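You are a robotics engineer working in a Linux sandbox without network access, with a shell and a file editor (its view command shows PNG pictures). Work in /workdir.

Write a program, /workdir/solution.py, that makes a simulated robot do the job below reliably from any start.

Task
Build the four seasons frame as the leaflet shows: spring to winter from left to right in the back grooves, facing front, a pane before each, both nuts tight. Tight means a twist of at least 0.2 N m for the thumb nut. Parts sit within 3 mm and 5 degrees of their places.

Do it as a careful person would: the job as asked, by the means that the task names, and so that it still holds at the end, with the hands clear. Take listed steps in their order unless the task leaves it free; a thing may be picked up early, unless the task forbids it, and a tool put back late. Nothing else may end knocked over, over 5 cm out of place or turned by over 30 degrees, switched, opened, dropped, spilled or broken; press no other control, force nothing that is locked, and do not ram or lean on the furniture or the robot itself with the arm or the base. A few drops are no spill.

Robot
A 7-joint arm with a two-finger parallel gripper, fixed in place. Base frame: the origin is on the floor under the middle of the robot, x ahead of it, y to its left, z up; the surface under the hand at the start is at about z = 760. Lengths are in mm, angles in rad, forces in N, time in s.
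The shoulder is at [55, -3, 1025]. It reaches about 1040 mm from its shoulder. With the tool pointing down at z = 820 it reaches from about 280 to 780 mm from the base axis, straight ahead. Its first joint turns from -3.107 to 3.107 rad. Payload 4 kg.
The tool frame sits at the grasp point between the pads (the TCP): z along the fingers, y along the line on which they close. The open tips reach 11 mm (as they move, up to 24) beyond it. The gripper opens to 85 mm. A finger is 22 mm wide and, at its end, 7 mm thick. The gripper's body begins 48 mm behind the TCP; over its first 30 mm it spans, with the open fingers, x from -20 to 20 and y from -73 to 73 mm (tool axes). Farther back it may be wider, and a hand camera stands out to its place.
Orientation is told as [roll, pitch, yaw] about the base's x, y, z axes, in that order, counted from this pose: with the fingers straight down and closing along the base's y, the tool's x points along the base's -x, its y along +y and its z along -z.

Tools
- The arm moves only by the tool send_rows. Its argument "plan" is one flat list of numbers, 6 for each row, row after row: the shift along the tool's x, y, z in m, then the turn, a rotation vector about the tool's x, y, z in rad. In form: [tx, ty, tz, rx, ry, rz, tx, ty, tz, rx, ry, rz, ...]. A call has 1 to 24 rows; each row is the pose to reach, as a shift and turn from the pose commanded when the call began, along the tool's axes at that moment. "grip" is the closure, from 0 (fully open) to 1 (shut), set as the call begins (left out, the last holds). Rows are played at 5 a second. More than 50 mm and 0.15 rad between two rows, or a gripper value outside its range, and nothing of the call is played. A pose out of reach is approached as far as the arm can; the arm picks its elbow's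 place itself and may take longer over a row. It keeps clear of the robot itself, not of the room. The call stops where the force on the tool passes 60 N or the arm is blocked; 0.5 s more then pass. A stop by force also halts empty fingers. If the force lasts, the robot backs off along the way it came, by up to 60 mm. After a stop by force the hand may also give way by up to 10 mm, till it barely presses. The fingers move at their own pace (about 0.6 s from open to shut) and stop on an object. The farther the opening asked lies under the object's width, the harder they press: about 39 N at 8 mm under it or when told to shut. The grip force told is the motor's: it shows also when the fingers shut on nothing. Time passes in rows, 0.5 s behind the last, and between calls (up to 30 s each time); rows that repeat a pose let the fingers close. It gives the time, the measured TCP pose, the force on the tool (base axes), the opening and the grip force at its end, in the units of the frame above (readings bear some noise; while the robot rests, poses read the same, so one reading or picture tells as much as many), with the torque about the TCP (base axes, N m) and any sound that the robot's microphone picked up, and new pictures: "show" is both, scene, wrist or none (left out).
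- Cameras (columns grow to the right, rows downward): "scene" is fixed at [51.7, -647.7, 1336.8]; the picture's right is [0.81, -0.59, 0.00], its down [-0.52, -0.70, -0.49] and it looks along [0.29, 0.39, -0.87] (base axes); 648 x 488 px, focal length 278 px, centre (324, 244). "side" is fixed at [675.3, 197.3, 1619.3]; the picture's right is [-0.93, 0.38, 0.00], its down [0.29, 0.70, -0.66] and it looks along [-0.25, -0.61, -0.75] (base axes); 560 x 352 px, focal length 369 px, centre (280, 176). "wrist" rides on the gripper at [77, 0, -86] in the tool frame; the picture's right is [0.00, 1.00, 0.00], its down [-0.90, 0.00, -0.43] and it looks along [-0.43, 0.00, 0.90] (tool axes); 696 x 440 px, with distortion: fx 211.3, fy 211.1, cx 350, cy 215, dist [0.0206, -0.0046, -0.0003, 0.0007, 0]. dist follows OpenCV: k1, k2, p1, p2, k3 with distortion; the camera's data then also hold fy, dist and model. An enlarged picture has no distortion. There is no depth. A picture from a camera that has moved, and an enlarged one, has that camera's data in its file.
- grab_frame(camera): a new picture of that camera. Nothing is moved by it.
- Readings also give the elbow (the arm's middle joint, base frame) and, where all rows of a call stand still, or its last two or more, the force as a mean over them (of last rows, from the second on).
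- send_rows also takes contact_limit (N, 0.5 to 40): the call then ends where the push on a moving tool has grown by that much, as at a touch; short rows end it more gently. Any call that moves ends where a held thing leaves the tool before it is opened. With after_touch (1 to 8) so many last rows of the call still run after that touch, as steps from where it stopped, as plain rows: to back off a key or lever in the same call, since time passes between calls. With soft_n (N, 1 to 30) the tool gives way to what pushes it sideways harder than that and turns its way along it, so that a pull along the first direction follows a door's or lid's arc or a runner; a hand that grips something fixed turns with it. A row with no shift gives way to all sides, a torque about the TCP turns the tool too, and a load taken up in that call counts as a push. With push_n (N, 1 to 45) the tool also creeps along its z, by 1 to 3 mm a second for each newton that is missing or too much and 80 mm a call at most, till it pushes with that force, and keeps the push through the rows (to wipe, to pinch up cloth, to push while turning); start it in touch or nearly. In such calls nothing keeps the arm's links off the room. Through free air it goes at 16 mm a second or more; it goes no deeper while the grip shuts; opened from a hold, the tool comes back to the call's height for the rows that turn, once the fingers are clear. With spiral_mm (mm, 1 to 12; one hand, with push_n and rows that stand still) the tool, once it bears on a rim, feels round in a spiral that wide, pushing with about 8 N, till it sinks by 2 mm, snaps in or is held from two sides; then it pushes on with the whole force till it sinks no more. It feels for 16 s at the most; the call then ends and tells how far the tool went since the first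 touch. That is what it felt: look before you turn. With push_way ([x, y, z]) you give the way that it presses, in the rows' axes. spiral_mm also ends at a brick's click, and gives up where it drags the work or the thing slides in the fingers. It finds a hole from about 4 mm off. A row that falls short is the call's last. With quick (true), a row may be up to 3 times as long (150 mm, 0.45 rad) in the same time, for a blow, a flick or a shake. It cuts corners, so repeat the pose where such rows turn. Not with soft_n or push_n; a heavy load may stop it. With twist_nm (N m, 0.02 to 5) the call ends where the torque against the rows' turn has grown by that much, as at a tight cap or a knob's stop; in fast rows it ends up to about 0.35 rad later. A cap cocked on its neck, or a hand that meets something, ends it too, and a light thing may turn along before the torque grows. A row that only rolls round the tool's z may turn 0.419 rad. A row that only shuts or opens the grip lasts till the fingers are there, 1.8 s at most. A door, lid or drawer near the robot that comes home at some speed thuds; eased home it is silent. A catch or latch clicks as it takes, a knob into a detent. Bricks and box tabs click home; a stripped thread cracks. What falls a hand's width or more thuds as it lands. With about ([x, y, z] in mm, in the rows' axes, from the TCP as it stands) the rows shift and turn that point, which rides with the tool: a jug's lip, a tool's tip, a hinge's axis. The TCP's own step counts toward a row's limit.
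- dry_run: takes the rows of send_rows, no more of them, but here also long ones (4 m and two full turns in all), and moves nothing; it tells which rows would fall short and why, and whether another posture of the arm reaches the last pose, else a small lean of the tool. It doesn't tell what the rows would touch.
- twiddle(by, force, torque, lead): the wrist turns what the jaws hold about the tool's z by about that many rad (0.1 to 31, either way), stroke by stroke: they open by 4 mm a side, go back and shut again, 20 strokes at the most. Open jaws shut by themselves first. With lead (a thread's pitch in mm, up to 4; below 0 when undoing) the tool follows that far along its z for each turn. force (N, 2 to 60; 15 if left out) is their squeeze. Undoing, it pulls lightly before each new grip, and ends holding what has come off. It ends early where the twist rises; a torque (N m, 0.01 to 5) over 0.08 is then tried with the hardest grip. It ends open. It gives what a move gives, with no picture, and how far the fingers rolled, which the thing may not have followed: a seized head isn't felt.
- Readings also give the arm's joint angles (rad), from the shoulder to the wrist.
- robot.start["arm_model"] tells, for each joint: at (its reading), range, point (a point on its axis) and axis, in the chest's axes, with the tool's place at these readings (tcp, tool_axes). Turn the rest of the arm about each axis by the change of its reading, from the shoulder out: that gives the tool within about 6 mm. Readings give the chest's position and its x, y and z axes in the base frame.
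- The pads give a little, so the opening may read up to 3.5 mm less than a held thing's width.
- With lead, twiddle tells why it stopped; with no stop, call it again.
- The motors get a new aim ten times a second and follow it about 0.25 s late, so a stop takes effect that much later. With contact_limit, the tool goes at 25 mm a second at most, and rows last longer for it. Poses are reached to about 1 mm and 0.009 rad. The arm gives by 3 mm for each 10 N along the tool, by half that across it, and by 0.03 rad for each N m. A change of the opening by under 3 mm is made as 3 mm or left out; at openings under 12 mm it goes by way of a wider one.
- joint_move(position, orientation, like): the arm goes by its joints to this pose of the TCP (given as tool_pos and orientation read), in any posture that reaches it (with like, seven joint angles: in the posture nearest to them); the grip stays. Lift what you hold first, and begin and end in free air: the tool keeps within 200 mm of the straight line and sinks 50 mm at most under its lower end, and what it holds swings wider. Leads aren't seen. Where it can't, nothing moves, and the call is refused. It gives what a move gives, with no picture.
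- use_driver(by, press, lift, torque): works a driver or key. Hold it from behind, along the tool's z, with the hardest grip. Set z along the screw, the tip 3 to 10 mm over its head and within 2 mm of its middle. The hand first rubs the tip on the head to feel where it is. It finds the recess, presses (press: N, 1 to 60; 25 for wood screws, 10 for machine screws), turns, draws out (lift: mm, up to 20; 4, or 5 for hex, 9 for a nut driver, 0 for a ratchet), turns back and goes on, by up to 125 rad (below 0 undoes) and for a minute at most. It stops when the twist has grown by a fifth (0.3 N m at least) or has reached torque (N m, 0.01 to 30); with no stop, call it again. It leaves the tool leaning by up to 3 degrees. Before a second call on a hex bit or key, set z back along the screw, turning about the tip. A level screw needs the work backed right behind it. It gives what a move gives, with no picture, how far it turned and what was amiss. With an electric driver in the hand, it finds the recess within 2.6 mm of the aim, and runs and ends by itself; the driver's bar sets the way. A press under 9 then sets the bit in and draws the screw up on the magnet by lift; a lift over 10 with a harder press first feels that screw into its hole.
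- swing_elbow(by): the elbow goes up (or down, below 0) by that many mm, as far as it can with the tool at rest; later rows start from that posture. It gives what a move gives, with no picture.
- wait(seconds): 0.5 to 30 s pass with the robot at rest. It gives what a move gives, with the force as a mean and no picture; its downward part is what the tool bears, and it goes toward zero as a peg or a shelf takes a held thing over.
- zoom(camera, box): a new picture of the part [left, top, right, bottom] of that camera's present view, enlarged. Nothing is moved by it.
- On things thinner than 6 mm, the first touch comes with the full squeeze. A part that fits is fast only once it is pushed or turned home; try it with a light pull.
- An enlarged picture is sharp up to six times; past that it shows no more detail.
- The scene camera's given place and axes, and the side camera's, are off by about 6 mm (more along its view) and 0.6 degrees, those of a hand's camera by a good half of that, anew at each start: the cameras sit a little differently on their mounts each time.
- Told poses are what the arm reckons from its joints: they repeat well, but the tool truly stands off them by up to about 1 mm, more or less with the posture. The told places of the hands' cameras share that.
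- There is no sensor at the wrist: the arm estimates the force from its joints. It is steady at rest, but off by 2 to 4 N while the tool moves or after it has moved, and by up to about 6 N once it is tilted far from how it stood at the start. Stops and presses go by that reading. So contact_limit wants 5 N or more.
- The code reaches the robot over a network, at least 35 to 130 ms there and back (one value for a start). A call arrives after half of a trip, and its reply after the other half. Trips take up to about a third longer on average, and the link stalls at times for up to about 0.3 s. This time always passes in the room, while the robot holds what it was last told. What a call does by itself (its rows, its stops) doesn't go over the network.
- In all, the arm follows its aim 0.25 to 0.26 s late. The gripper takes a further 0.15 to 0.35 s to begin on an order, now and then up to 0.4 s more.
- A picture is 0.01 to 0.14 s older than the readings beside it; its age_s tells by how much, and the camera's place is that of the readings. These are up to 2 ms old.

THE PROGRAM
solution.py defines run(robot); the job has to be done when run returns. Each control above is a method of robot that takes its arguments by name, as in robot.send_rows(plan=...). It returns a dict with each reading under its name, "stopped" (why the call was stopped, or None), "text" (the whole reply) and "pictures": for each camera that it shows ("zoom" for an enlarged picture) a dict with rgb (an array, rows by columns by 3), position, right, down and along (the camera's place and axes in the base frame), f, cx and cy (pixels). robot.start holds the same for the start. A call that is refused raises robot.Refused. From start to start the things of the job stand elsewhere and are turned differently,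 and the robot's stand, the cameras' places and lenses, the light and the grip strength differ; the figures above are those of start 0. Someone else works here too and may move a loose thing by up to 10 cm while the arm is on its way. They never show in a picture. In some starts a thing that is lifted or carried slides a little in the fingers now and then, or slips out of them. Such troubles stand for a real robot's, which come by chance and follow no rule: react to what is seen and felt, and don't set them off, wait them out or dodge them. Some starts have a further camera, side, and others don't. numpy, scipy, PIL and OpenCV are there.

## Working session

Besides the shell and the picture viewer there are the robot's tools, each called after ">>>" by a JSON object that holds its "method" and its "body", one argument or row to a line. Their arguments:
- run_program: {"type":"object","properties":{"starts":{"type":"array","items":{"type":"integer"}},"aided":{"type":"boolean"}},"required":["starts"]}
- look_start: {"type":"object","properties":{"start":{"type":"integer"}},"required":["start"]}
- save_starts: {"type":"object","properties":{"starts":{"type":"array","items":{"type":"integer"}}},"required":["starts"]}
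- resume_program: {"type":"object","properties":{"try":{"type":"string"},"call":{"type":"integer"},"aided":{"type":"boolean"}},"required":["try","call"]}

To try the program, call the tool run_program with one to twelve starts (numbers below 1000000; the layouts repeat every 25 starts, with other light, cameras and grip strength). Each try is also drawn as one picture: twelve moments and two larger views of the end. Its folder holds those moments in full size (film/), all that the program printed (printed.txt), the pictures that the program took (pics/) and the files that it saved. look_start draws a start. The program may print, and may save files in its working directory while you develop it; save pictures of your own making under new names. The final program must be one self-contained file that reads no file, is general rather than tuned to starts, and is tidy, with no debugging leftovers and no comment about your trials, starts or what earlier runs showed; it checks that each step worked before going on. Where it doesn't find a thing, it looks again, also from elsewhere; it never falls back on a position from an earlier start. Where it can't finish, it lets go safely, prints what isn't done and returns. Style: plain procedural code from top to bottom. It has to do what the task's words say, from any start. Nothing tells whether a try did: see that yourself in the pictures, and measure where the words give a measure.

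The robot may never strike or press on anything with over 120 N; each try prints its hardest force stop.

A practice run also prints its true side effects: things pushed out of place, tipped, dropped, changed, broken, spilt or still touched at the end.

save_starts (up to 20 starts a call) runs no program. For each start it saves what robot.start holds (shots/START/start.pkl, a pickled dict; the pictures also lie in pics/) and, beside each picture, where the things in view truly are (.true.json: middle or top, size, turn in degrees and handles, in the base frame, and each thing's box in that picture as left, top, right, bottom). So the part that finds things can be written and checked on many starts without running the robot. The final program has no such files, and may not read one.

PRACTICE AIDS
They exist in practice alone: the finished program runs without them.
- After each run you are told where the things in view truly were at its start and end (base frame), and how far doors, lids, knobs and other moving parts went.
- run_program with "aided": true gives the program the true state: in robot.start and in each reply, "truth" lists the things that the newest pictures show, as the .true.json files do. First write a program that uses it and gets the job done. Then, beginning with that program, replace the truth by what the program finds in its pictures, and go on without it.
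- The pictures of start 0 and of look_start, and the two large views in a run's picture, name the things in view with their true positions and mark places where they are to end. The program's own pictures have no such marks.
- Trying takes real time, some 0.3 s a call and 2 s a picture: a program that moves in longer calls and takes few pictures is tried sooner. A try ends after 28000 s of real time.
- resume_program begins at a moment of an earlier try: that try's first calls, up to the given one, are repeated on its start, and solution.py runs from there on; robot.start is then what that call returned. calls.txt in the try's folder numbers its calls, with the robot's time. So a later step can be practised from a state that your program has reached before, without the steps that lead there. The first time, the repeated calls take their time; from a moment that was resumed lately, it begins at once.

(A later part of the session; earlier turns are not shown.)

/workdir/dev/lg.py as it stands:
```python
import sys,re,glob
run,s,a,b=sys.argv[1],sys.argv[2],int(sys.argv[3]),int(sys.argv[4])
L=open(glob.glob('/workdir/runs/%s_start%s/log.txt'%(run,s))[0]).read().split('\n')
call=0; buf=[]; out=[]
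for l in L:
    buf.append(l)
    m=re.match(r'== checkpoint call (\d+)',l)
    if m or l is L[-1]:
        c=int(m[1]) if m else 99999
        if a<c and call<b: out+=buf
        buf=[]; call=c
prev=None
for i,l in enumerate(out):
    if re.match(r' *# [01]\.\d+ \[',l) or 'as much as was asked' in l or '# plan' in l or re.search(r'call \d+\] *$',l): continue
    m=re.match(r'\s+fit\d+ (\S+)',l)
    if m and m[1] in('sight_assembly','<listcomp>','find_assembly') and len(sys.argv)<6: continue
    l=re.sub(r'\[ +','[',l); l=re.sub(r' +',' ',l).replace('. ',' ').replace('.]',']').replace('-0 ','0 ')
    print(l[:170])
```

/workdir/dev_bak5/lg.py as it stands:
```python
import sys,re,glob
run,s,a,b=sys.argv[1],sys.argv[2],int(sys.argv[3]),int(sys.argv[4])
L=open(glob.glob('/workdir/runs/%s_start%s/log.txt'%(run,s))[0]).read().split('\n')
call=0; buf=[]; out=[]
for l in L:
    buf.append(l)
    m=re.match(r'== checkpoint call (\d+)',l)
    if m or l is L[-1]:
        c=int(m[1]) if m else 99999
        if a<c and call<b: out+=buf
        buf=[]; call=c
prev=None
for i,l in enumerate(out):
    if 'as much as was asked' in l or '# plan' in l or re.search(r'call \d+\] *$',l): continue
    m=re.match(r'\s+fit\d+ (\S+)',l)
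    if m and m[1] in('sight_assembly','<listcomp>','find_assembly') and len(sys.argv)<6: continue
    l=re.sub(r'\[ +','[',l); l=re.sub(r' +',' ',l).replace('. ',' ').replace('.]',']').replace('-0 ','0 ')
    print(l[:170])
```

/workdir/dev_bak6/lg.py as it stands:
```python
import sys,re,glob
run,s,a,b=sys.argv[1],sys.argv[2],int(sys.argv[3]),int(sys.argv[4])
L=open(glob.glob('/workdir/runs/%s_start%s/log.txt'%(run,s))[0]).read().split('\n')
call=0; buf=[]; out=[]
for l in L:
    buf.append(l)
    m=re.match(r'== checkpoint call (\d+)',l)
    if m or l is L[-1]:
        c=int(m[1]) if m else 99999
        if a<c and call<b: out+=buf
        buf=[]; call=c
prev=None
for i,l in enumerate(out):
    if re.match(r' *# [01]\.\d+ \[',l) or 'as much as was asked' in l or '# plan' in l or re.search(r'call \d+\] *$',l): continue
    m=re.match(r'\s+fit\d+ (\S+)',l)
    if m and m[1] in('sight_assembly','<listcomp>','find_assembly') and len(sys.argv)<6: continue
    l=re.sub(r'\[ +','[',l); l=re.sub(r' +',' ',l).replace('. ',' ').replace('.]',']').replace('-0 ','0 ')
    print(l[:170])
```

>>> {"method": "run_program", "body": {
  "starts": [300,301,302,303,304,305,306,307,308,309,310,311],
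  "aided": true
}}

```text
start 300: the program ran to its end; ended at 1061 s after 456 calls; force stops 0; side effects: none; picture: runs/028_start300/film.png
truly, at the start (base frame, mm): frame post middle [259.0, -594.0, 821.0], turned -126.0 degrees; frame post middle [315.0, -634.0, 821.0], turned -126.0 degrees; frame post middle [370.0, -674.0, 821.0], turned -126.0 degrees; spring picture middle [655.0, -279.0, 811.0], turned -137.0 degrees; clear pane middle [636.0, -117.0, 811.0], turned -137.0 degrees; summer picture middle [565.0, -182.0, 811.0], turned -137.0 degrees; clear pane middle [680.0, -165.0, 811.0], turned -137.0 degrees; autumn picture middle [699.0, -327.0, 811.0], turned -137.0 degrees; clear pane middle [725.0, -214.0, 811.0], turned -137.0 degrees; winter picture middle [610.0, -230.0, 811.0], turned -137.0 degrees; clear pane middle [770.0, -262.0, 811.0], turned -137.0 degrees; top rail middle [219.0, -701.0, 781.0], turned -36.0 degrees; thumb nut middle [234.0, -513.0, 771.0], turned -8.0 degrees; thumb nut middle [203.0, -580.0, 774.0], turned 97.0 degrees; picture board middle [668.0, -223.0, 772.0], turned -137.0 degrees
truly, at the end (base frame, mm): frame post middle [515.0, -390.0, 817.0], turned -136.0 degrees; frame post middle [470.0, -434.0, 817.0], turned -135.0 degrees; frame post middle [425.0, -479.0, 817.0], turned -134.0 degrees; spring picture middle [541.0, -370.0, 823.0], turned -135.0 degrees; clear pane middle [399.0, -498.0, 823.0], turned -135.0 degrees; summer picture middle [496.0, -415.0, 823.0], turned -135.0 degrees; clear pane middle [444.0, -453.0, 823.0], turned -135.0 degrees; autumn picture middle [451.0, -459.0, 823.0], turned -135.0 degrees; clear pane middle [489.0, -409.0, 823.0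], turned -134.0 degrees; winter picture middle [406.0, -505.0, 823.0], turned -135.0 degrees; clear pane middle [533.0, -364.0, 823.0], turned -135.0 degrees; top rail middle [470.0, -434.0, 873.0], turned -135.0 degrees; thumb nut middle [561.0, -343.0, 884.0], turned 163.0 degrees; thumb nut middle [379.0, -526.0, 884.0], turned 15.0 degrees; frame base middle [470.0, -435.0, 824.0], turned -135.0 degrees; frame post board middle [252.0, -656.0, 772.0], turned -126.0 degrees
The frame is built and both nuts are tight.

start 301: the program ran to its end; ended at 1103 s after 457 calls; force stops 0; side effects: none; picture: runs/028_start301/film.png
truly, at the start (base frame, mm): frame post middle [156.0, -629.0, 821.0], turned -129.0 degrees; frame post middle [209.0, -671.0, 821.0], turned -129.0 degrees; frame post middle [262.0, -714.0, 821.0], turned -129.0 degrees; spring picture middle [563.0, -344.0, 811.0], turned -136.0 degrees; clear pane middle [542.0, -182.0, 811.0], turned -136.0 degrees; summer picture middle [472.0, -249.0, 811.0], turned -136.0 degrees; clear pane middle [587.0, -230.0, 811.0], turned -136.0 degrees; autumn picture middle [609.0, -392.0, 811.0], turned -136.0 degrees; clear pane middle [633.0, -278.0, 811.0], turned -136.0 degrees; winter picture middle [518.0, -296.0, 811.0], turned -136.0 degrees; clear pane middle [678.0, -326.0, 811.0], turned -136.0 degrees; top rail middle [111.0, -733.0, 781.0], turned -39.0 degrees; thumb nut middle [105.0, -568.0, 774.0], turned -129.0 degrees; thumb nut middle [66.0, -617.0, 774.0], turned -129.0 degrees
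truly, at the end (base frame, mm): frame post middle [409.0, -426.0, 817.0], turned -135.0 degrees; frame post middle [364.0, -470.0, 817.0], turned -135.0 degrees; frame post middle [319.0, -515.0, 817.0], turned -135.0 degrees; clear pane middle [293.0, -535.0, 823.0], turned -136.0 degrees; summer picture middle [390.0, -452.0, 823.0], turned -135.0 degrees; clear pane middle [338.0, -489.0, 823.0], turned -135.0 degrees; autumn picture middle [346.0, -496.0, 823.0], turned -135.0 degrees; clear pane middle [383.0, -445.0, 823.0], turned -135.0 degrees; winter picture middle [300.0, -541.0, 823.0], turned -136.0 degrees; clear pane middle [427.0, -400.0, 823.0], turned -135.0 degrees; top rail middle [364.0, -470.0, 873.0], turned -135.0 degrees; thumb nut middle [455.0, -379.0, 884.0], turned 168.0 degrees; thumb nut middle [273.0, -561.0, 884.0], turned 178.0 degrees; frame base middle [364.0, -470.0, 824.0], turned -135.0 degrees; frame post board middle [145.0, -690.0, 772.0], turned -129.0 degrees; sugar bowl lid middle [643.0, -743.0, 836.0], turned 45.0 degrees
The frame is built and both nuts are tight.

start 302: the program ran to its end; ended at 1116 s after 428 calls; force stops 0; side effects: none; picture: runs/028_start302/film.png
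truly, at the start (base frame, mm): frame post middle [286.0, -458.0, 821.0], turned -139.0 degrees; frame post middle [330.0, -509.0, 821.0], turned -139.0 degrees; frame post middle [374.0, -561.0, 821.0], turned -139.0 degrees; spring picture middle [653.0, -133.0, 811.0], turned -132.0 degrees; clear pane middle [620.0, 26.0, 811.0], turned -132.0 degrees; summer picture middle [555.0, -45.0, 811.0], turned -132.0 degrees; clear pane middle [669.0, -18.0, 811.0], turned -132.0 degrees; autumn picture middle [702.0, -178.0, 811.0], turned -132.0 degrees; clear pane middle [718.0, -62.0, 811.0], turned -132.0 degrees; winter picture middle [604.0, -89.0, 811.0], turned -132.0 degrees; clear pane middle [766.0, -107.0, 811.0], turned -132.0 degrees; top rail middle [221.0, -552.0, 781.0], turned -49.0 degrees; thumb nut middle [235.0, -406.0, 774.0], turned -17.0 degrees; thumb nut middle [199.0, -429.0, 774.0], turned -139.0 degrees; picture board middle [662.0, -76.0, 772.0], turned -132.0 degrees
truly, at the end (base frame, mm): frame post middle [515.0, -249.0, 817.0], turned -136.0 degrees; frame post middle [470.0, -294.0, 817.0], turned -135.0 degrees; frame post middle [425.0, -338.0, 817.0], turned -135.0 degrees; spring picture middle [540.0, -230.0, 823.0], turned -135.0 degrees; clear pane middle [399.0, -358.0, 823.0], turned -135.0 degrees; summer picture middle [496.0, -275.0, 823.0], turned -135.0 degrees; clear pane middle [444.0, -312.0, 823.0], turned -135.0 degrees; autumn picture middle [451.0, -319.0, 823.0], turned -135.0 degrees; clear pane middle [488.0, -267.0, 823.0], turned -135.0 degrees; winter picture middle [406.0, -365.0, 823.0], turned -135.0 degrees; clear pane middle [534.0, -223.0, 823.0], turned -136.0 degrees; top rail middle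 [471.0, -294.0, 873.0], turned -135.0 degrees; thumb nut middle [561.0, -203.0, 884.0], turned -112.0 degrees; thumb nut middle [379.0, -385.0, 884.0], turned 117.0 degrees; frame base middle [470.0, -294.0, 824.0], turned -135.0 degrees; frame post board middle [263.0, -516.0, 772.0], turned -139.0 degrees
The frame is built and both nuts are tight.

start 303: the program ran to its end; ended at 1017 s after 420 calls; force stops 0; side effects: none; picture: runs/028_start303/film.png
truly, at the start (base frame, mm): frame post middle [306.0, -555.0, 821.0], turned -123.0 degrees; frame post middle [363.0, -592.0, 821.0], turned -123.0 degrees; frame post middle [420.0, -629.0, 821.0], turned -123.0 degrees; spring picture middle [671.0, -255.0, 811.0], turned -136.0 degrees; clear pane middle [647.0, -94.0, 811.0], turned -136.0 degrees; summer picture middle [578.0, -161.0, 811.0], turned -136.0 degrees; clear pane middle [693.0, -141.0, 811.0], turned -136.0 degrees; autumn picture middle [717.0, -302.0, 811.0], turned -136.0 degrees; clear pane middle [739.0, -188.0, 811.0], turned -136.0 degrees; winter picture middle [624.0, -208.0, 811.0], turned -136.0 degrees; clear pane middle [785.0, -235.0, 811.0], turned -136.0 degrees; top rail middle [272.0, -664.0, 781.0], turned -33.0 degrees; thumb nut middle [248.0, -501.0, 774.0], turned -123.0 degrees; thumb nut middle [215.0, -553.0, 774.0], turned -123.0 degrees; picture board middle [683.0, -199.0, 772.0], turned -136.0 degrees; frame base middle [505.0, -400.0, 824.0], turned -135.0 degrees
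truly, at the end (base frame, mm): frame post middle [550.0, -355.0, 817.0], turned -135.0 degrees; frame post middle [506.0, -399.0, 817.0], turned -136.0 degrees; frame post middle [461.0, -444.0, 817.0], turned -134.0 degrees; spring picture middle [576.0, -335.0, 823.0], turned -135.0 degrees; clear pane middle [434.0, -463.0, 823.0], turned -135.0 degrees; summer picture middle [531.0, -380.0, 823.0], turned -135.0 degrees; clear pane middle [480.0, -418.0, 823.0], turned -135.0 degrees; autumn picture middle [487.0, -425.0, 823.0], turned -135.0 degrees; clear pane middle [525.0, -374.0, 823.0], turned -135.0 degrees; winter picture middle [441.0, -471.0, 823.0], turned -135.0 degrees; clear pane middle [569.0, -329.0, 823.0], turned -135.0 degrees; top rail middle [506.0, -399.0, 873.0], turned -135.0 degrees; thumb nut middle [597.0, -308.0, 884.0], turned 153.0 degrees; thumb nut middle [415.0, -490.0, 884.0], turned 159.0 degrees; frame base middle [506.0, -399.0, 824.0], turned -135.0 degrees; frame post board middle [302.0, -618.0, 772.0], turned -123.0 degrees
The frame is built and both nuts are tight.

start 304: the program ran to its end; ended at 1187 s after 442 calls; force stops 0; side effects: none; picture: runs/028_start304/film.png
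truly, at the start (base frame, mm): frame post middle [179.0, -606.0, 821.0], turned -132.0 degrees; frame post middle [230.0, -651.0, 821.0], turned -132.0 degrees; frame post middle [280.0, -697.0, 821.0], turned -132.0 degrees; spring picture middle [551.0, -327.0, 811.0], turned -128.0 degrees; clear pane middle [506.0, -171.0, 811.0], turned -128.0 degrees; summer picture middle [447.0, -246.0, 811.0], turned -128.0 degrees; clear pane middle [558.0, -211.0, 811.0], turned -128.0 degrees; autumn picture middle [603.0, -368.0, 811.0], turned -128.0 degrees; clear pane middle [610.0, -252.0, 811.0], turned -128.0 degrees; winter picture middle [499.0, -287.0, 811.0], turned -128.0 degrees; clear pane middle [662.0, -292.0, 811.0], turned -128.0 degrees; top rail middle [128.0, -708.0, 781.0], turned -42.0 degrees; thumb nut middle [152.0, -539.0, 774.0], turned 10.0 degrees; thumb nut middle [90.0, -589.0, 774.0], turned -132.0 degrees; picture board middle [556.0, -270.0, 772.0], turned -128.0 degrees
truly, at the end (base frame, mm): frame post middle [409.0, -426.0, 817.0], turned -135.0 degrees; frame post middle [364.0, -471.0, 817.0], turned -135.0 degrees; frame post middle [319.0, -515.0, 817.0], turned -135.0 degrees; spring picture middle [435.0, -407.0, 823.0], turned -135.0 degrees; clear pane middle [293.0, -534.0, 823.0], turned -135.0 degrees; summer picture middle [389.0, -452.0, 823.0], turned -136.0 degrees; clear pane middle [338.0, -490.0, 823.0], turned -135.0 degrees; autumn picture middle [345.0, -496.0, 823.0], turned -135.0 degrees; clear pane middle [383.0, -445.0, 823.0], turned -135.0 degrees; winter picture middle [300.0, -541.0, 823.0], turned -135.0 degrees; clear pane middle [428.0, -399.0, 823.0], turned -135.0 degrees; top rail middle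 [364.0, -470.0, 873.0], turned -135.0 degrees; thumb nut middle [455.0, -379.0, 884.0], turned -63.0 degrees; thumb nut middle [273.0, -562.0, 884.0], turned 163.0 degrees; frame base middle [364.0, -470.0, 824.0], turned -135.0 degrees; frame post board middle [165.0, -667.0, 772.0], turned -132.0 degrees
The frame is built and both nuts are tight.

start 305: the program ran to its end; ended at 1492 s after 571 calls; force stops 0; side effects: none; picture: runs/028_start305/film.png
truly, at the start (base frame, mm): frame post middle [219.0, -564.0, 821.0], turned -135.0 degrees; frame post middle [267.0, -612.0, 821.0], turned -135.0 degrees; frame post middle [315.0, -659.0, 821.0], turned -135.0 degrees; spring picture middle [580.0, -276.0, 811.0], turned -130.0 degrees; clear pane middle [540.0, -118.0, 811.0], turned -130.0 degrees; summer picture middle [479.0, -192.0, 811.0], turned -130.0 degrees; clear pane middle [591.0, -160.0, 811.0], turned -130.0 degrees; autumn picture middle [631.0, -318.0, 811.0], turned -130.0 degrees; clear pane middle [642.0, -202.0, 811.0], turned -130.0 degrees; winter picture middle [530.0, -234.0, 811.0], turned -130.0 degrees; clear pane middle [692.0, -245.0, 811.0], turned -130.0 degrees; top rail middle [163.0, -663.0, 781.0], turned -45.0 degrees; thumb nut middle [182.0, -505.0, 774.0], turned -71.0 degrees; thumb nut middle [152.0, -540.0, 774.0], turned -144.0 degrees; frame post board middle [201.0, -624.0, 772.0], turned -135.0 degrees; frame base middle [399.0, -435.0, 824.0], turned -135.0 degrees
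truly, at the end (base frame, mm): frame post middle [445.0, -391.0, 817.0], turned -135.0 degrees; frame post middle [399.0, -436.0, 817.0], turned -135.0 degrees; frame post middle [355.0, -480.0, 817.0], turned -135.0 degrees; spring picture middle [471.0, -372.0, 823.0], turned -135.0 degrees; clear pane middle [329.0, -500.0, 823.0], turned -135.0 degrees; summer picture middle [426.0, -416.0, 823.0], turned -135.0 degrees; clear pane middle [374.0, -455.0, 823.0], turned -136.0 degrees; autumn picture middle [381.0, -462.0, 823.0], turned -135.0 degrees; clear pane middle [418.0, -410.0, 823.0], turned -135.0 degrees; winter picture middle [336.0, -507.0, 823.0], turned -135.0 degrees; clear pane middle [464.0, -365.0, 823.0], turned -135.0 degrees; top rail middle [400.0, -435.0, 873.0], turned -135.0 degrees; thumb nut middle [491.0, -345.0, 884.0], turned -114.0 degrees; thumb nut middle [308.0, -526.0, 884.0], turned 165.0 degrees; frame base middle [400.0, -436.0, 824.0], turned -135.0 degrees; frame post board middle [201.0, -624.0, 772.0], turned -135.0 degrees
The frame is built and both nuts are tight.

start 306: the program ran to its end; ended at 1530 s after 469 calls; force stops 0; side effects: none; picture: runs/028_start306/film.png
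truly, at the start (base frame, mm): frame post middle [273.0, -546.0, 821.0], turned -133.0 degrees; frame post middle [323.0, -593.0, 821.0], turned -133.0 degrees; frame post middle [372.0, -639.0, 821.0], turned -133.0 degrees; spring picture middle [631.0, -265.0, 811.0], turned -132.0 degrees; clear pane middle [598.0, -105.0, 811.0], turned -132.0 degrees; summer picture middle [533.0, -176.0, 811.0], turned -132.0 degrees; clear pane middle [647.0, -149.0, 811.0], turned -132.0 degrees; autumn picture middle [679.0, -309.0, 811.0], turned -132.0 degrees; clear pane middle [696.0, -194.0, 811.0], turned -132.0 degrees; winter picture middle [582.0, -220.0, 811.0], turned -132.0 degrees; clear pane middle [744.0, -238.0, 811.0], turned -132.0 degrees; top rail middle [219.0, -646.0, 781.0], turned -43.0 degrees; thumb nut middle [240.0, -444.0, 772.0], turned 150.0 degrees; thumb nut middle [169.0, -512.0, 774.0], turned -167.0 degrees; frame base middle [435.0, -400.0, 824.0], turned -135.0 degrees; frame post board middle [257.0, -606.0, 772.0], turned -133.0 degrees
truly, at the end (base frame, mm): frame post middle [480.0, -357.0, 817.0], turned -135.0 degrees; frame post middle [435.0, -401.0, 817.0], turned -135.0 degrees; frame post middle [390.0, -445.0, 817.0], turned -134.0 degrees; spring picture middle [506.0, -338.0, 823.0], turned -135.0 degrees; clear pane middle [364.0, -464.0, 823.0], turned -135.0 degrees; summer picture middle [461.0, -382.0, 823.0], turned -136.0 degrees; clear pane middle [409.0, -420.0, 823.0], turned -135.0 degrees; autumn picture middle [416.0, -427.0, 823.0], turned -136.0 degrees; clear pane middle [454.0, -376.0, 823.0], turned -136.0 degrees; winter picture middle [371.0, -471.0, 823.0], turned -135.0 degrees; clear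 pane middle [500.0, -331.0, 823.0], turned -135.0 degrees; top rail middle [436.0, -400.0, 873.0], turned -136.0 degrees; thumb nut middle [527.0, -310.0, 884.0], turned 13.0 degrees; thumb nut middle [344.0, -492.0, 884.0], turned 109.0 degrees; frame base middle [435.0, -401.0, 824.0], turned -135.0 degrees; frame post board middle [257.0, -606.0, 772.0], turned -133.0 degrees
The frame is built and both nuts are tight.

start 307: the program ran to its end; ended at 1144 s after 442 calls; force stops 0; side effects: none; picture: runs/028_start307/film.png
truly, at the start (base frame, mm): frame post middle [263.0, -482.0, 821.0], turned -141.0 degrees; frame post middle [306.0, -535.0, 821.0], turned -141.0 degrees; frame post middle [349.0, -588.0, 821.0], turned -141.0 degrees; spring picture middle [617.0, -180.0, 811.0], turned -142.0 degrees; clear pane middle [611.0, -17.0, 811.0], turned -142.0 degrees; summer picture middle [535.0, -76.0, 811.0], turned -142.0 degrees; clear pane middle [652.0, -68.0, 811.0], turned -142.0 degrees; autumn picture middle [659.0, -231.0, 811.0], turned -142.0 degrees; clear pane middle [693.0, -120.0, 811.0], turned -142.0 degrees; winter picture middle [576.0, -128.0, 811.0], turned -142.0 degrees; clear pane middle [734.0, -172.0, 811.0], turned -142.0 degrees; top rail middle [197.0, -575.0, 781.0], turned -51.0 degrees; thumb nut middle [247.0, -396.0, 774.0], turned 62.0 degrees; thumb nut middle [178.0, -451.0, 774.0], turned -141.0 degrees; frame base middle [435.0, -329.0, 824.0], turned -135.0 degrees; picture board middle [635.0, -125.0, 772.0], turned -142.0 degrees
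truly, at the end (base frame, mm): frame post middle [480.0, -285.0, 817.0], turned -136.0 degrees; frame post middle [435.0, -330.0, 817.0], turned -135.0 degrees; frame post middle [390.0, -374.0, 817.0], turned -135.0 degrees; spring picture middle [505.0, -266.0, 823.0], turned -135.0 degrees; clear pane middle [364.0, -394.0, 823.0], turned -134.0 degrees; summer picture middle [460.0, -311.0, 823.0], turned -135.0 degrees; clear pane middle [409.0, -349.0, 823.0], turned -136.0 degrees; autumn picture middle [416.0, -356.0, 823.0], turned -135.0 degrees; clear pane middle [454.0, -304.0, 823.0], turned -135.0 degrees; winter picture middle [370.0, -400.0, 823.0], turned -134.0 degrees; clear pane middle [499.0, -259.0, 823.0], turned -135.0 degrees; top rail middle [435.0, -329.0, 873.0], turned -135.0 degrees; thumb nut middle [526.0, -238.0, 884.0], turned -35.0 degrees; thumb nut middle [344.0, -421.0, 884.0], turned 134.0 degrees; frame base middle [435.0, -330.0, 824.0], turned -135.0 degrees; frame post board middle [240.0, -540.0, 772.0], turned -141.0 degrees
The frame is built and both nuts are tight.

start 308: the program ran to its end; ended at 1363 s after 761 calls; force stops 0; side effects: none; picture: runs/028_start308/film.png
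truly, at the start (base frame, mm): frame post middle [199.0, -544.0, 821.0], turned -139.0 degrees; frame post middle [245.0, -595.0, 821.0], turned -139.0 degrees; frame post middle [290.0, -646.0, 821.0], turned -139.0 degrees; spring picture middle [550.0, -255.0, 811.0], turned -130.0 degrees; clear pane middle [510.0, -97.0, 811.0], turned -130.0 degrees; summer picture middle [448.0, -171.0, 811.0], turned -130.0 degrees; clear pane middle [560.0, -139.0, 811.0], turned -130.0 degrees; autumn picture middle [600.0, -297.0, 811.0], turned -130.0 degrees; clear pane middle [611.0, -181.0, 811.0], turned -130.0 degrees; winter picture middle [499.0, -213.0, 811.0], turned -130.0 degrees; clear pane middle [662.0, -224.0, 811.0], turned -130.0 degrees; top rail middle [137.0, -640.0, 781.0], turned -49.0 degrees; thumb nut middle [159.0, -476.0, 774.0], turned -139.0 degrees; thumb nut middle [113.0, -517.0, 774.0], turned -139.0 degrees; frame post board middle [178.0, -603.0, 772.0], turned -139.0 degrees; frame base middle [364.0, -400.0, 824.0], turned -135.0 degrees
truly, at the end (base frame, mm): frame post middle [410.0, -354.0, 817.0], turned -135.0 degrees; frame post middle [365.0, -399.0, 817.0], turned -135.0 degrees; frame post middle [320.0, -444.0, 817.0], turned -136.0 degrees; spring picture middle [436.0, -335.0, 823.0], turned -134.0 degrees; clear pane middle [294.0, -463.0, 823.0], turned -137.0 degrees; summer picture middle [391.0, -381.0, 823.0], turned -135.0 degrees; clear pane middle [339.0, -418.0, 823.0], turned -134.0 degrees; autumn picture middle [346.0, -426.0, 823.0], turned -134.0 degrees; clear pane middle [384.0, -372.0, 823.0], turned -135.0 degrees; winter picture middle [300.0, -470.0, 823.0], turned -136.0 degrees; clear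 pane middle [429.0, -329.0, 823.0], turned -134.0 degrees; top rail middle [145.0, -650.0, 781.0], turned -48.0 degrees; thumb nut middle [159.0, -476.0, 774.0], turned -138.0 degrees; thumb nut middle [112.0, -517.0, 774.0], turned -138.0 degrees; frame post board middle [178.0, -603.0, 772.0], turned -138.0 degrees; frame base middle [365.0, -399.0, 824.0], turned -135.0 degrees
Stopped: a rail could not be fitted

start 309: the program ran to its end; ended at 1147 s after 464 calls; force stops 0; side effects: none; picture: runs/028_start309/film.png
truly, at the start (base frame, mm): frame post middle [176.0, -522.0, 821.0], turned -125.0 degrees; frame post middle [232.0, -561.0, 821.0], turned -125.0 degrees; frame post middle [287.0, -600.0, 821.0], turned -125.0 degrees; spring picture middle [584.0, -220.0, 811.0], turned -129.0 degrees; clear pane middle [541.0, -63.0, 811.0], turned -129.0 degrees; summer picture middle [481.0, -138.0, 811.0], turned -129.0 degrees; clear pane middle [592.0, -104.0, 811.0], turned -129.0 degrees; autumn picture middle [636.0, -261.0, 811.0], turned -129.0 degrees; clear pane middle [644.0, -145.0, 811.0], turned -129.0 degrees; winter picture middle [532.0, -179.0, 811.0], turned -129.0 degrees; clear pane middle [696.0, -186.0, 811.0], turned -129.0 degrees; top rail middle [137.0, -629.0, 781.0], turned -35.0 degrees; thumb nut middle [121.0, -465.0, 774.0], turned -125.0 degrees; thumb nut middle [85.0, -516.0, 774.0], turned -125.0 degrees; frame base middle [400.0, -364.0, 824.0], turned -135.0 degrees; frame post board middle [169.0, -584.0, 772.0], turned -125.0 degrees
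truly, at the end (base frame, mm): frame post middle [445.0, -320.0, 817.0], turned -135.0 degrees; frame post middle [400.0, -365.0, 817.0], turned -135.0 degrees; frame post middle [355.0, -409.0, 817.0], turned -135.0 degrees; spring picture middle [470.0, -301.0, 823.0], turned -136.0 degrees; clear pane middle [330.0, -428.0, 823.0], turned -135.0 degrees; summer picture middle [426.0, -346.0, 823.0], turned -135.0 degrees; clear pane middle [375.0, -383.0, 823.0], turned -135.0 degrees; autumn picture middle [381.0, -390.0, 823.0], turned -134.0 degrees; clear pane middle [419.0, -339.0, 823.0], turned -135.0 degrees; winter picture middle [336.0, -435.0, 823.0], turned -135.0 degrees; clear pane middle [463.0, -295.0, 823.0], turned -136.0 degrees; top rail middle [400.0, -364.0, 873.0], turned -135.0 degrees; thumb nut middle [491.0, -274.0, 884.0], turned 156.0 degrees; thumb nut middle [309.0, -455.0, 884.0], turned 128.0 degrees; frame base middle [400.0, -364.0, 824.0], turned -135.0 degrees; frame post board middle [169.0, -584.0, 772.0], turned -125.0 degrees
The frame is built and both nuts are tight.

start 310: the program ran to its end; ended at 1085 s after 423 calls; force stops 0; side effects: none; picture: runs/028_start310/film.png
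truly, at the start (base frame, mm): frame post middle [248.0, -561.0, 821.0], turned -126.0 degrees; frame post middle [303.0, -600.0, 821.0], turned -126.0 degrees; frame post middle [358.0, -640.0, 821.0], turned -126.0 degrees; spring picture middle [622.0, -242.0, 811.0], turned -137.0 degrees; clear pane middle [601.0, -80.0, 811.0], turned -137.0 degrees; summer picture middle [532.0, -146.0, 811.0], turned -137.0 degrees; clear pane middle [647.0, -128.0, 811.0], turned -137.0 degrees; autumn picture middle [668.0, -290.0, 811.0], turned -137.0 degrees; clear pane middle [692.0, -176.0, 811.0], turned -137.0 degrees; winter picture middle [577.0, -194.0, 811.0], turned -137.0 degrees; clear pane middle [737.0, -224.0, 811.0], turned -137.0 degrees; top rail middle [208.0, -668.0, 781.0], turned -36.0 degrees; thumb nut middle [176.0, -496.0, 774.0], turned -54.0 degrees; thumb nut middle [130.0, -529.0, 774.0], turned 129.0 degrees; frame base middle [435.0, -400.0, 824.0], turned -135.0 degrees; frame post board middle [240.0, -623.0, 772.0], turned -126.0 degrees
truly, at the end (base frame, mm): frame post middle [479.0, -355.0, 817.0], turned -135.0 degrees; frame post middle [434.0, -399.0, 817.0], turned -135.0 degrees; frame post middle [389.0, -444.0, 817.0], turned -135.0 degrees; spring picture middle [504.0, -336.0, 823.0], turned -135.0 degrees; clear pane middle [363.0, -463.0, 823.0], turned -135.0 degrees; summer picture middle [460.0, -380.0, 823.0], turned -135.0 degrees; clear pane middle [409.0, -418.0, 823.0], turned -135.0 degrees; autumn picture middle [416.0, -425.0, 823.0], turned -135.0 degrees; clear pane middle [453.0, -374.0, 823.0], turned -135.0 degrees; winter picture middle [369.0, -470.0, 823.0], turned -136.0 degrees; clear pane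 middle [498.0, -328.0, 823.0], turned -135.0 degrees; top rail middle [433.0, -399.0, 873.0], turned -135.0 degrees; thumb nut middle [525.0, -308.0, 884.0], turned -140.0 degrees; thumb nut middle [343.0, -490.0, 884.0], turned 49.0 degrees; frame base middle [434.0, -399.0, 824.0], turned -135.0 degrees; frame post board middle [240.0, -623.0, 772.0], turned -126.0 degrees
The frame is built and both nuts are tight.

start 311: the program ran to its end; ended at 1012 s after 432 calls; force stops 0; side effects: none; picture: runs/028_start311/film.png
truly, at the start (base frame, mm): frame post middle [331.0, -562.0, 821.0], turned -125.0 degrees; frame post middle [387.0, -601.0, 821.0], turned -125.0 degrees; frame post middle [443.0, -640.0, 821.0], turned -125.0 degrees; spring picture middle [696.0, -270.0, 811.0], turned -131.0 degrees; clear pane middle [658.0, -111.0, 811.0], turned -131.0 degrees; summer picture middle [595.0, -184.0, 811.0], turned -131.0 degrees; clear pane middle [708.0, -154.0, 811.0], turned -131.0 degrees; autumn picture middle [746.0, -313.0, 811.0], turned -131.0 degrees; clear pane middle [758.0, -197.0, 811.0], turned -131.0 degrees; winter picture middle [645.0, -227.0, 811.0], turned -131.0 degrees; clear pane middle [808.0, -240.0, 811.0], turned -131.0 degrees; top rail middle [293.0, -669.0, 781.0], turned -35.0 degrees; thumb nut middle [286.0, -515.0, 774.0], turned 58.0 degrees; thumb nut middle [243.0, -572.0, 774.0], turned -29.0 degrees; picture board middle [702.0, -213.0, 772.0], turned -131.0 degrees
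truly, at the end (base frame, mm): frame post middle [551.0, -356.0, 817.0], turned -135.0 degrees; frame post middle [506.0, -400.0, 817.0], turned -135.0 degrees; frame post middle [461.0, -445.0, 817.0], turned -135.0 degrees; spring picture middle [577.0, -336.0, 823.0], turned -135.0 degrees; clear pane middle [435.0, -464.0, 823.0], turned -135.0 degrees; summer picture middle [531.0, -381.0, 823.0], turned -135.0 degrees; clear pane middle [480.0, -420.0, 823.0], turned -135.0 degrees; autumn picture middle [486.0, -426.0, 823.0], turned -135.0 degrees; clear pane middle [524.0, -374.0, 823.0], turned -135.0 degrees; winter picture middle [441.0, -471.0, 823.0], turned -136.0 degrees; clear pane middle [570.0, -330.0, 823.0], turned -135.0 degrees; top rail middle [506.0, -400.0, 873.0], turned -135.0 degrees; thumb nut middle [597.0, -309.0, 884.0], turned -3.0 degrees; thumb nut middle [415.0, -491.0, 884.0], turned -103.0 degrees; frame base middle [506.0, -400.0, 824.0], turned -135.0 degrees; frame post board middle [324.0, -624.0, 772.0], turned -125.0 degrees
The frame is built and both nuts are tight.
```

```bash
cd /workdir; for s in 300 301 302 303 304 305 306 307 309 310 311; do echo "$s: $(grep -h Setback runs/028_start$s/log.txt | cut -c10-70 | tr '\n' ';')"; done; grep -h Setback runs/028_start308/log.txt | head -8; python3 dev/lg.py 028 308 0 3000 all | awk '/bbbbbbbbbbbsss/{p=1} p' | head -50 | cut -c1-150
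```

```text
300: a thumb nut is no longer where it was [393];
301: a nut slipped out of the fingers [324];a thumb nut is no longer where it was [386];
302: 
303: 
304: 
305: 
306: 
307: 
309: a thumb nut is no longer where it was [340];
310: 
311: 
Setback: a rail slipped out of the fingers [320]
Setback: a rail slipped out of the fingers [755]
== checkpoint call 313 t 453.9 bbbbbbbbbbbsss
 fit072 sight_assembly q=0.42 n=93 [180.5 -602.5 766 ] yaw -138.3 lean 0.0 d [-1.2 0.3 -2 0 0 0.2]
 fit073 sight_stored q=0.40 n=55 [139.2 -639.1 775.9] yaw -48.4 lean 0.7 d [-0.2 -0.2 -0.1 0.7 0 -0.1]
 gripped t=465 [-38.2 -0.2 21.5 -179.5 -0.2 0.1] F [-1.4, 1.3, 0.5] w 27.9
 [468 s, call 320] stopped in row 5: the held thing left the tool; the commanded pose is now the measured one
Setback: a rail slipped out of the fingers [320]
== checkpoint call 323 t 471.3 bbbbbbbbbbblss
 fit074 sight_assembly q=0.49 n=182 [365 -399.4 780.8] yaw -135.1 lean 0.0 d [0.2 -0.4 0.8 0 0 -0.4]
 fit075 sight_assembly q=0.49 n=158 [179.7 -602.6 767.3] yaw -138.3 lean 0.1 d [0.6 -0.5 -0.7 0.1 0.1 0 ]
 fit076 sight_assembly q=0.00 n=0 [556.5 -197.4 768 ] yaw -129.8 lean 0.0 d [0 0 0 0 0 0]
 fit077 search_around q=0.46 n=216 [145.2 -644.4 775.8] yaw 131.7 lean 1.3 d [0.9 0 -0.1 0.3 0.4 0.1]
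 fit078 search_around q=0.45 n=233 [145 -644.4 776.5] yaw -48.3 lean 0.6 d [0.4 0.2 -3.1 1.2 -1.9 -0.1]
 fit079 search_around q=0.33 n=238 [145.4 -644.5 788.1] yaw 131.7 lean 173.0 d [1.5 0 3.3 -1 0.6 0.2]
 fit080 search_around q=0.44 n=212 [144.8 -644.1 775.8] yaw 131.8 lean 1.2 d [-3.4 0.7 0.2 0.2 -1.9 0.4]
 fit081 search_around q=0.34 n=230 [144.7 -645.8 774.4] yaw 131.7 lean 7.8 d [1.2 0.5 1.5 -0.9 1.5 0.2]
 fit082 search_around q=0.42 n=226 [145.1 -644.7 785.2] yaw -48.2 lean 178.8 d [-1.6 -0.2 -4 1.4 -1.3 0.8]
 fit083 search_around q=0.35 n=216 [140.8 -639.3 776.2] yaw 131.6 lean 1.3 d [1.3 0.3 -2 0.3 0.5 0 ]
 fit084 search_around q=0.37 n=216 [150.7 -650.5 776.1] yaw 131.6 lean 1.3 d [1.1 0.3 -1.8 0.3 0.7 0 ]
 fit085 search_around q=0.33 n=213 [145.7 -646.1 776.4] yaw -48.4 lean 5.0 d [-2 -0.2 -0.8 1.2 -2.5 0.3]
 fit086 search_around q=0.26 n=223 [148.3 -647.5 780.3] yaw -48.4 lean 4.3 d [-0.8 -0.5 -1.5 -0.6 0.8 -0.1]
 fit087 search_around q=0.29 n=229 [144.8 -644.1 779.3] yaw 131.7 lean 3.0 d [-1 -0.3 0.1 0.3 -2.1 0.5]
 fit088 search_around q=0.44 n=216 [145.4 -644.7 775.8] yaw 131.7 lean 1.1 d [3.6 0.7 0.1 0.2 -2.1 0.3]
 fit089 search_around q=0.28 n=238 [137.7 -636.5 780.5] yaw -48.3 lean 3.4 d [-0.1 -0.1 -0.8 0.3 0.5 0 ]
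 fit090 search_around q=0.37 n=215 [144.8 -644.6 784.1] yaw -48.2 lean 172.5 d [1.9 -0.6 -2.7 -1.1 0.6 -0.5]
 fit091 search_around q=0.22 n=56 [365.5 -397.4 868.5] yaw -135.4 lean 1.4 d [-1.7 -1.1 0.5 0.1 -1.4 -0.2]
 fit092 search_around q=0.37 n=231 [140 -638.7 775.9] yaw -48.3 lean 0.4 d [0.5 1.3 -0.1 0.4 0.1 0 ]
 # ranked [([145.0, -644.0, 776.0], 0.45, 233), ([145.0, -644.0, 776.0], 0.46, 216), ([145.0, -645.0, 776.0], 0.44, 216), ([145.0, -644.0, 776.0], 0.4
 fit093 matches q=0.39 n=220 [145.4 -644.2 776.5] yaw -48.4 lean 4.1 d [0.1 0.4 0.1 4.7 -0.2 0 ]
 fit094 matches q=0.36 n=228 [145.1 -644.5 776.7] yaw -48.4 lean 1.5 d [0.1 0 0.2 2.1 -0.1 0 ]
 fit095 matches q=0.39 n=220 [145.4 -644.2 776.5] yaw 131.6 lean 4.2 d [0.1 -0.3 0.6 -3 0 -0.1]
 fit096 matches q=0.38 n=220 [145.2 -644.4 776.4] yaw 131.7 lean 2.8 d [0 0 0.5 -1.5 0 0 ]
 fit097 matches q=0.39 n=220 [145.4 -644.2 776.5] yaw 131.6 lean 4.2 d [0.4 -0.3 0.7 -3.1 0 -0.1]
 fit098 matches q=0.37 n=220 [145.1 -644.4 776.4] yaw 131.7 lean 2.7 d [0.4 0 0.6 -1.5 0 0 ]
 fit099 matches q=0.38 n=205 [145.2 -644.3 776.4] yaw 131.7 lean 3.1 d [-0.4 -0.1 0.6 -1.9 -0.2 -0.1]
 fit100 matches q=0.37 n=226 [145 -644.3 776.3] yaw 131.7 lean 2.7 d [-0.3 0 0.5 -1.5 0 -0.1]
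 fit101 matches q=0.39 n=220 [145.4 -644.2 776.6] yaw 131.6 lean 4.2 d [-1 -0.8 -2.9 -2.4 0.2 -0.2]
 fit102 matches q=0.37 n=228 [145.2 -644.2 777.3] yaw 131.6 lean 2.5 d [-0.9 -0.7 -2.2 -0.7 0 -0.2]
 fit103 matches q=0.38 n=206 [145.1 -644.3 776.2] yaw 131.7 lean 3.5 d [-1.7 0.4 1.1 3.4 -0.2 -0.2]
 fit104 matches q=0.37 n=187 [145.1 -644.1 775.8] yaw 131.8 lean 5.0 d [-1.5 0.3 0.7 1.9 0 -0.1]
 fit105 matches q=0.37 n=205 [145.6 -644.5 776.8] yaw 131.5 lean 3.7 d [2.6 0.6 -2.8 3.4 2.2 -0.4]
 fit106 matches q=0.26 n=181 [145.9 -644.8 779.5] yaw 132.0 lean 7.3 d [2.3 0.4 -0.1 0.4 0 0 ]
 fit107 matches q=0.35 n=207 [144.8 -644 775.9] yaw 131.7 lean 3.6 d [-3.9 0 0.2 -2.2 -1.9 0.3]
 fit108 matches q=0.29 n=225 [144.3 -643.1 775.6] yaw 131.4 lean 3.7 d [-2.9 -0.2 0 -1.2 -0.1 0.1]
 fit109 matches q=0.37 n=205 [145.1 -644.2 776.3] yaw 131.7 lean 3.4 d [-0.2 -0.5 -6.4 3.2 -0.9 0 ]
 fit110 matches q=0.19 n=187 [145.2 -645.6 783.3] yaw 131.7 lean 6.1 d [-1.4 -0.5 0.6 0.6 -0.1 0.1]
 fit111 matches q=0.34 n=219 [140.3 -638.5 776.8] yaw 131.6 lean 3.7 d [0.6 -1.3 -0.2 -6.6 -0.8 -0.4]
 fit112 matches q=0.29 n=219 [139.5 -639 776.9] yaw 131.9 lean 1.2 d [0.7 -0.4 -0.1 -2 -0.1 -0.2]
 fit113 matches q=0.25 n=176 [147 -644.3 772.2] yaw 131.9 lean 7.9 d [-0.4 -0.9 0.2 0.5 1.6 -0.5]
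 fit114 matches q=0.19 n=176 [147 -644.7 772.2] yaw 132.6 lean 8.7 d [-0.7 -0.7 0.2 0.4 0 0 ]
 fit115 matches q=0.38 n=222 [145.4 -644.3 776.7] yaw -48.4 lean 3.7 d [-2 0.9 1.2 9.6 -1 0.6]Traceback (most recent call last):
  File "/workdir/dev/lg.py", line 18, in <module>
    print(l[:170])
    ~~~~~^^^^^^^^^
BrokenPipeError: [Errno 32] Broken pipe
```

```bash
cd /workdir && for s in 300 301 302 303 304 305 306 307 309 310 311; do echo "$s: $(grep -hE 'nut height|# before|# after|felt t|touched t' runs/028_start$s/log.txt | sed -E -e 's/.*nut height (-?[0-9]+\.[0-9]).*/h\1/' -e 's/.*# (b|a)[a-z]+ .*\], (-?[0-9.]+)\)\]/\1\2/' -e 's/ *(touched|felt) t=[0-9]+ \[ *([-0-9.]+) +([-0-9.]+) +([-0-9.]+).*/\1(\2,\3,\4)/' | tr '\n' ' ')"; done; grep -h -A3 '# before' runs/028_start30[01]/log.txt | grep call | cut -c1-170
```

```text
300: touched(-0.,-0.1,8.4) h7.7 h5.5 h3.1 h2.7 b25.0 a16.0 touched(-0.3,-0.3,7.8) h7.9 h5.7 h3.4 h2.6 b172.0 a163.0 h2.6 h2.8 h2.9 b16.0 a15.0 
301: touched(0.4,-0.2,8.9) h8.3 h5.9 h3.3 h3.4 b179.0 a178.0 touched(-0.2,-0.2,8.6) h8.6 h5.9 h3.8 h3.2 b169.0 a168.0 h3.4 h3.4 h3.3 b178.0 a178.0 
302: touched(0.3,0.1,8.7) h8.0 h6.0 h3.4 h2.9 b125.0 a119.0 touched(-0.1,0.2,8.7) h8.2 h5.8 h3.9 h3.2 b-106.0 a-112.0 h3.2 h3.2 h2.9 b117.0 a117.0 
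303: touched(0.5,-0.4,9.3) h8.6 h6.4 h3.9 h3.6 b160.0 a159.0 touched(0.5,-0.1,9.5) h8.2 h6.5 h4.1 h3.4 b155.0 a153.0 h3.7 h3.7 h3.7 b159.0 a159.0 
304: touched(0.6,-0.1,8.9) h8.6 h6.3 h3.9 h3.8 b166.0 a165.0 touched(-0.1,-0.1,9.3) h8.6 h6.4 h4.1 h3.4 b-63.0 a-63.0 h3.7 h3.8 h3.6 h3.4 b163.0 a163.0 
305: touched(0.1,-0.3,8.8) h7.8 h5.9 h3.4 h2.7 b169.0 a168.0 touched(0.1,0.2,8.2) h8.2 h5.5 h3.4 h2.8 b-112.0 a-114.0 h3.2 h3.2 h3.1 h3.0 b165.0 a165.0 
306: touched(0.5,-0.2,8.1) h7.6 h5.2 h2.9 h2.2 b120.0 a120.0 touched(0.1,-0.1,7.7) h7.5 h5.2 h3.2 h2.4 b13.0 a13.0 h2.8 h2.6 h2.8 h2.7 h2.4 h2.7 h2.6 b109.0 a109.0 
307: touched(0.1,0.5,8.2) h7.5 h5.1 h2.7 h2.4 b141.0 a135.0 touched(0.,-0.,8.3) h7.8 h5.5 h3.7 h2.9 b-29.0 a-35.0 h2.9 h3.1 h3.1 b135.0 a134.0 
309: touched(0.5,0.2,9.5) h8.5 h6.5 h4.1 h4.0 b142.0 a132.0 touched(0.5,-0.2,9.5) h8.5 h6.4 h4.1 h3.6 b159.0 a155.0 h4.1 h4.0 h3.7 b129.0 a128.0 
310: touched(0.1,-0.2,8.5) h8.0 h6.0 h3.3 h2.9 b59.0 a50.0 touched(-0.7,-0.4,8.7) h8.2 h6.1 h4.0 h3.4 b-132.0 a-140.0 h3.3 h3.3 h3.5 b50.0 a49.0 
311: touched(0.4,0.1,9.3) h8.6 h6.5 h4.2 h3.6 b-101.0 a-101.0 touched(-0.2,-0.1,8.9) h8.7 h6.2 h4.3 h3.8 b-2.0 a-3.0 h4.1 h4.1 h4.0 b-102.0 a-103.0 
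  [720 s, call 363] fingers rolled: 0.995
  [720 s, call 363] strokes: 2
  [1019 s, call 437] fingers rolled: 0.349
  [1019 s, call 437] strokes: 2
  [1019 s, call 437] stopped: the twist at the wrist rose to the torque asked for
  [1060 s, call 454] fingers rolled: 0.995
  [1060 s, call 454] strokes: 2
  [754 s, call 375] fingers rolled: 0.995
  [754 s, call 375] strokes: 1
  [1063 s, call 435] fingers rolled: 0.995
  [1063 s, call 435] strokes: 1
  [1101 s, call 455] fingers rolled: 0.995
  [1101 s, call 455] strokes: 1
```

```bash
cd /workdir && cat runs/028_*/log.txt | grep -E 'stopped' | sed -E 's/.*\] //; s/[0-9.]+/N/g' | sort | uniq -c | sort -rn | cut -c1-170; grep -hE 'rolled|strokes|stopped: |nut height|# before|# after' runs/028_start306/log.txt | sed -E 's/ *\[[0-9]+ s, call ([0-9]+)\]/\1/' | cut -c1-60 | tr '\n' ';' ; echo; grep -E '# found|# best|# regrasp|# pinch|# drag|Setback|# seated|# touch|down t' runs/028_start308/log.txt | sed -n 23,60p | cut -c1-150
```

```text
    161 stopped in row N: the force on the tool changed by as much as was asked; the commanded pose now lies on the row's line, as far along as the
     44 stopped in row N: the force on the tool changed by as much as was asked; the commanded pose now lies on the row's line, as far along as the 
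     43 stopped: the twist at the wrist rose to the torque asked for
      3 stopped in row N: the held thing left the tool; the commanded pose is now the measured one
330 fingers rolled: 6.004;330 strokes: 4;  # nut height 7.607366664177675;335 fingers rolled: 14.486;335 strokes: 6;  # nut height 5.203725613049301;343 fingers rolled: 14.661;343 strokes: 6;  # nut height 2.9831803498218505;351 fingers rolled: 3.142;351 strokes: 4;351 stopped: the twist at the wrist rose to the torque asked;  # nut height 2.2473315453036093;  # before [([344.0, -491.0, 884.0], 120.0)];357 fingers rolled: 0.995;357 strokes: 1;  # after [([344.0, -491.0, 884.0], 120.0)];396 fingers rolled: 6.004;396 strokes: 4;  # nut height 7.584570286514918;401 fingers rolled: 14.137;401 strokes: 6;  # nut height 5.276141757095388;409 fingers rolled: 14.137;409 strokes: 6;  # nut height 3.2743999092072045;417 fingers rolled: 3.944;417 strokes: 4;417 stopped: the twist at the wrist rose to the torque asked;  # nut height 2.4163642077995746;  # before [([526.0, -309.0, 884.0], 13.0)];423 fingers rolled: 0.995;423 strokes: 1;  # after [([526.0, -309.0, 884.0], 13.0)];  # nut height 2.8031074154338285;  # nut height 2.6843649095155797;434 fingers rolled: 9.39;434 strokes: 7;  # nut height 2.805520271761793;439 fingers rolled: 11.362;439 strokes: 6;  # nut height 2.7712010451737115;448 fingers rolled: 5.323;448 strokes: 7;  # nut height 2.479056136366694;453 fingers rolled: 11.537;453 strokes: 6;  # nut height 2.7207023962361063;461 fingers rolled: 6.144;461 strokes: 8;461 stopped: the twist at the wrist rose to the torque asked;  # nut height 2.6873530357770505;  # before [([344.0, -492.0, 884.0], 109.0)];467 fingers rolled: 0.995;467 strokes: 1;  # after [([344.0, -492.0, 884.0], 109.0)];
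  # seated [ 0.086  0.094 -0.657 -0.001 -0.     0.001] ('clear pane', array([ 0.9, -0.4,  0. ]), -135.0, 0) 
Setback: a rail slipped out of the fingers [320]
  # best 0.39 220 12.9
  # found rail ('top rail', array([ 1. ,  2. , -0.4]), -48.0, 0)
  # seated [ 0.135  4.1    0.492 -0.001  0.017 -0.031] ('top rail', array([ 0.6, -0.1, 10. ]), -136.0, 4) 
  # best 0.46 257 25.7
  # found rail ('top rail', array([-5. ,  1.2, -2. ]), -136.0, 4)
  # regrasp 28.0 tool z [-0.07  0.41 -0.91] rest [[0.0, 0.0, 1.0], [329.7, 10.4, -4.0]] [-0.  0. -1.]
  # touch -7.31
  down t=581 [-0.6 -0.1  1.3 -0.   0.1 -0.3] F [-1.1, 0.3, -0.3] w 29.1
  # best 0.45 231 21.4
  # found rail ('top rail', array([-1.3, -0.9,  0.2]), 132.0, 0)
  # seated [ 0.096  3.999  0.494 -0.001  0.016 -0.022] ('top rail', array([ 0.9,  0.1, 10. ]), 45.0, 4) 
  # best 0.45 260 23.2
  # found rail ('top rail', array([ 1.6, -0.8, -1.9]), 45.0, 4)
  # regrasp 28.0 tool z [-0.05  0.41 -0.91] rest [[0.0, 0.0, 1.0], [330.0, 11.0, -4.0]] [ 0.  0. -1.]
  # touch -7.93
  down t=689 [-0.3  0.5  1.2  0.1  0.1  0.3] F [-2.1, -0.1, 0.7] w 29.1
  # best 0.44 237 20.7
  # found rail ('top rail', array([-1.3, -1.7, -0.3]), 133.0, 0)
  # seated [ 0.004 -0.556 -0.551 -0.005 -0.003  0.005] ('top rail', array([ 0.4, -0.7,  0. ]), 45.0, 0) 
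  # best 0.45 256 22.8
  # found rail ('top rail', array([ 0.5,  1. , -1.9]), 45.0, 0)
  # regrasp 28.0 tool z [-0.01  0.39 -0.92] rest [[0.0, 0.0, 1.0], [330.2, 11.2, -4.0]] [ 0.  0. -1.]
  # touch -6.79
  down t=790 [ 0.3 -0.3  1.5  0.2  0.1 -0.1] F [-2.2, 0.8, -0.4] w 29.4
  # best 0.41 226 16.0
  # found rail ('top rail', array([ 0.8,  1.5, -0.4]), -48.0, 0)
  # seated [ 0.093  4.407  0.578 -0.001  0.014 -0.019] ('top rail', array([ 0.8,  0.1, 10. ]), -135.0, 4) 
  # best 0.47 247 25.6
  # found rail ('top rail', array([11.7, -1.4, -2.1]), -135.0, 4)
  # regrasp 28.0 tool z [-0.07  0.41 -0.91] rest [[0.0, 0.0, 1.0], [329.9, 11.4, -4.0]] [ 0.  0. -1.]
  # touch -7.96
  down t=904 [ 0.3 -0.2  0.3 -0.1  0.1  0. ] F [-1.0, 1.3, 0.0] w 28.8
  # best 0.43 228 18.1
  # found rail ('top rail', array([-1.1, -1. ,  0.3]), -48.0, 0)
  # seated [-0.001 -0.195 -0.688 -0.006  0.002  0.003] ('top rail', array([ 0.3, -0.6,  0. ]), -135.0, 0) 
  # best 0.45 254 23.6
```

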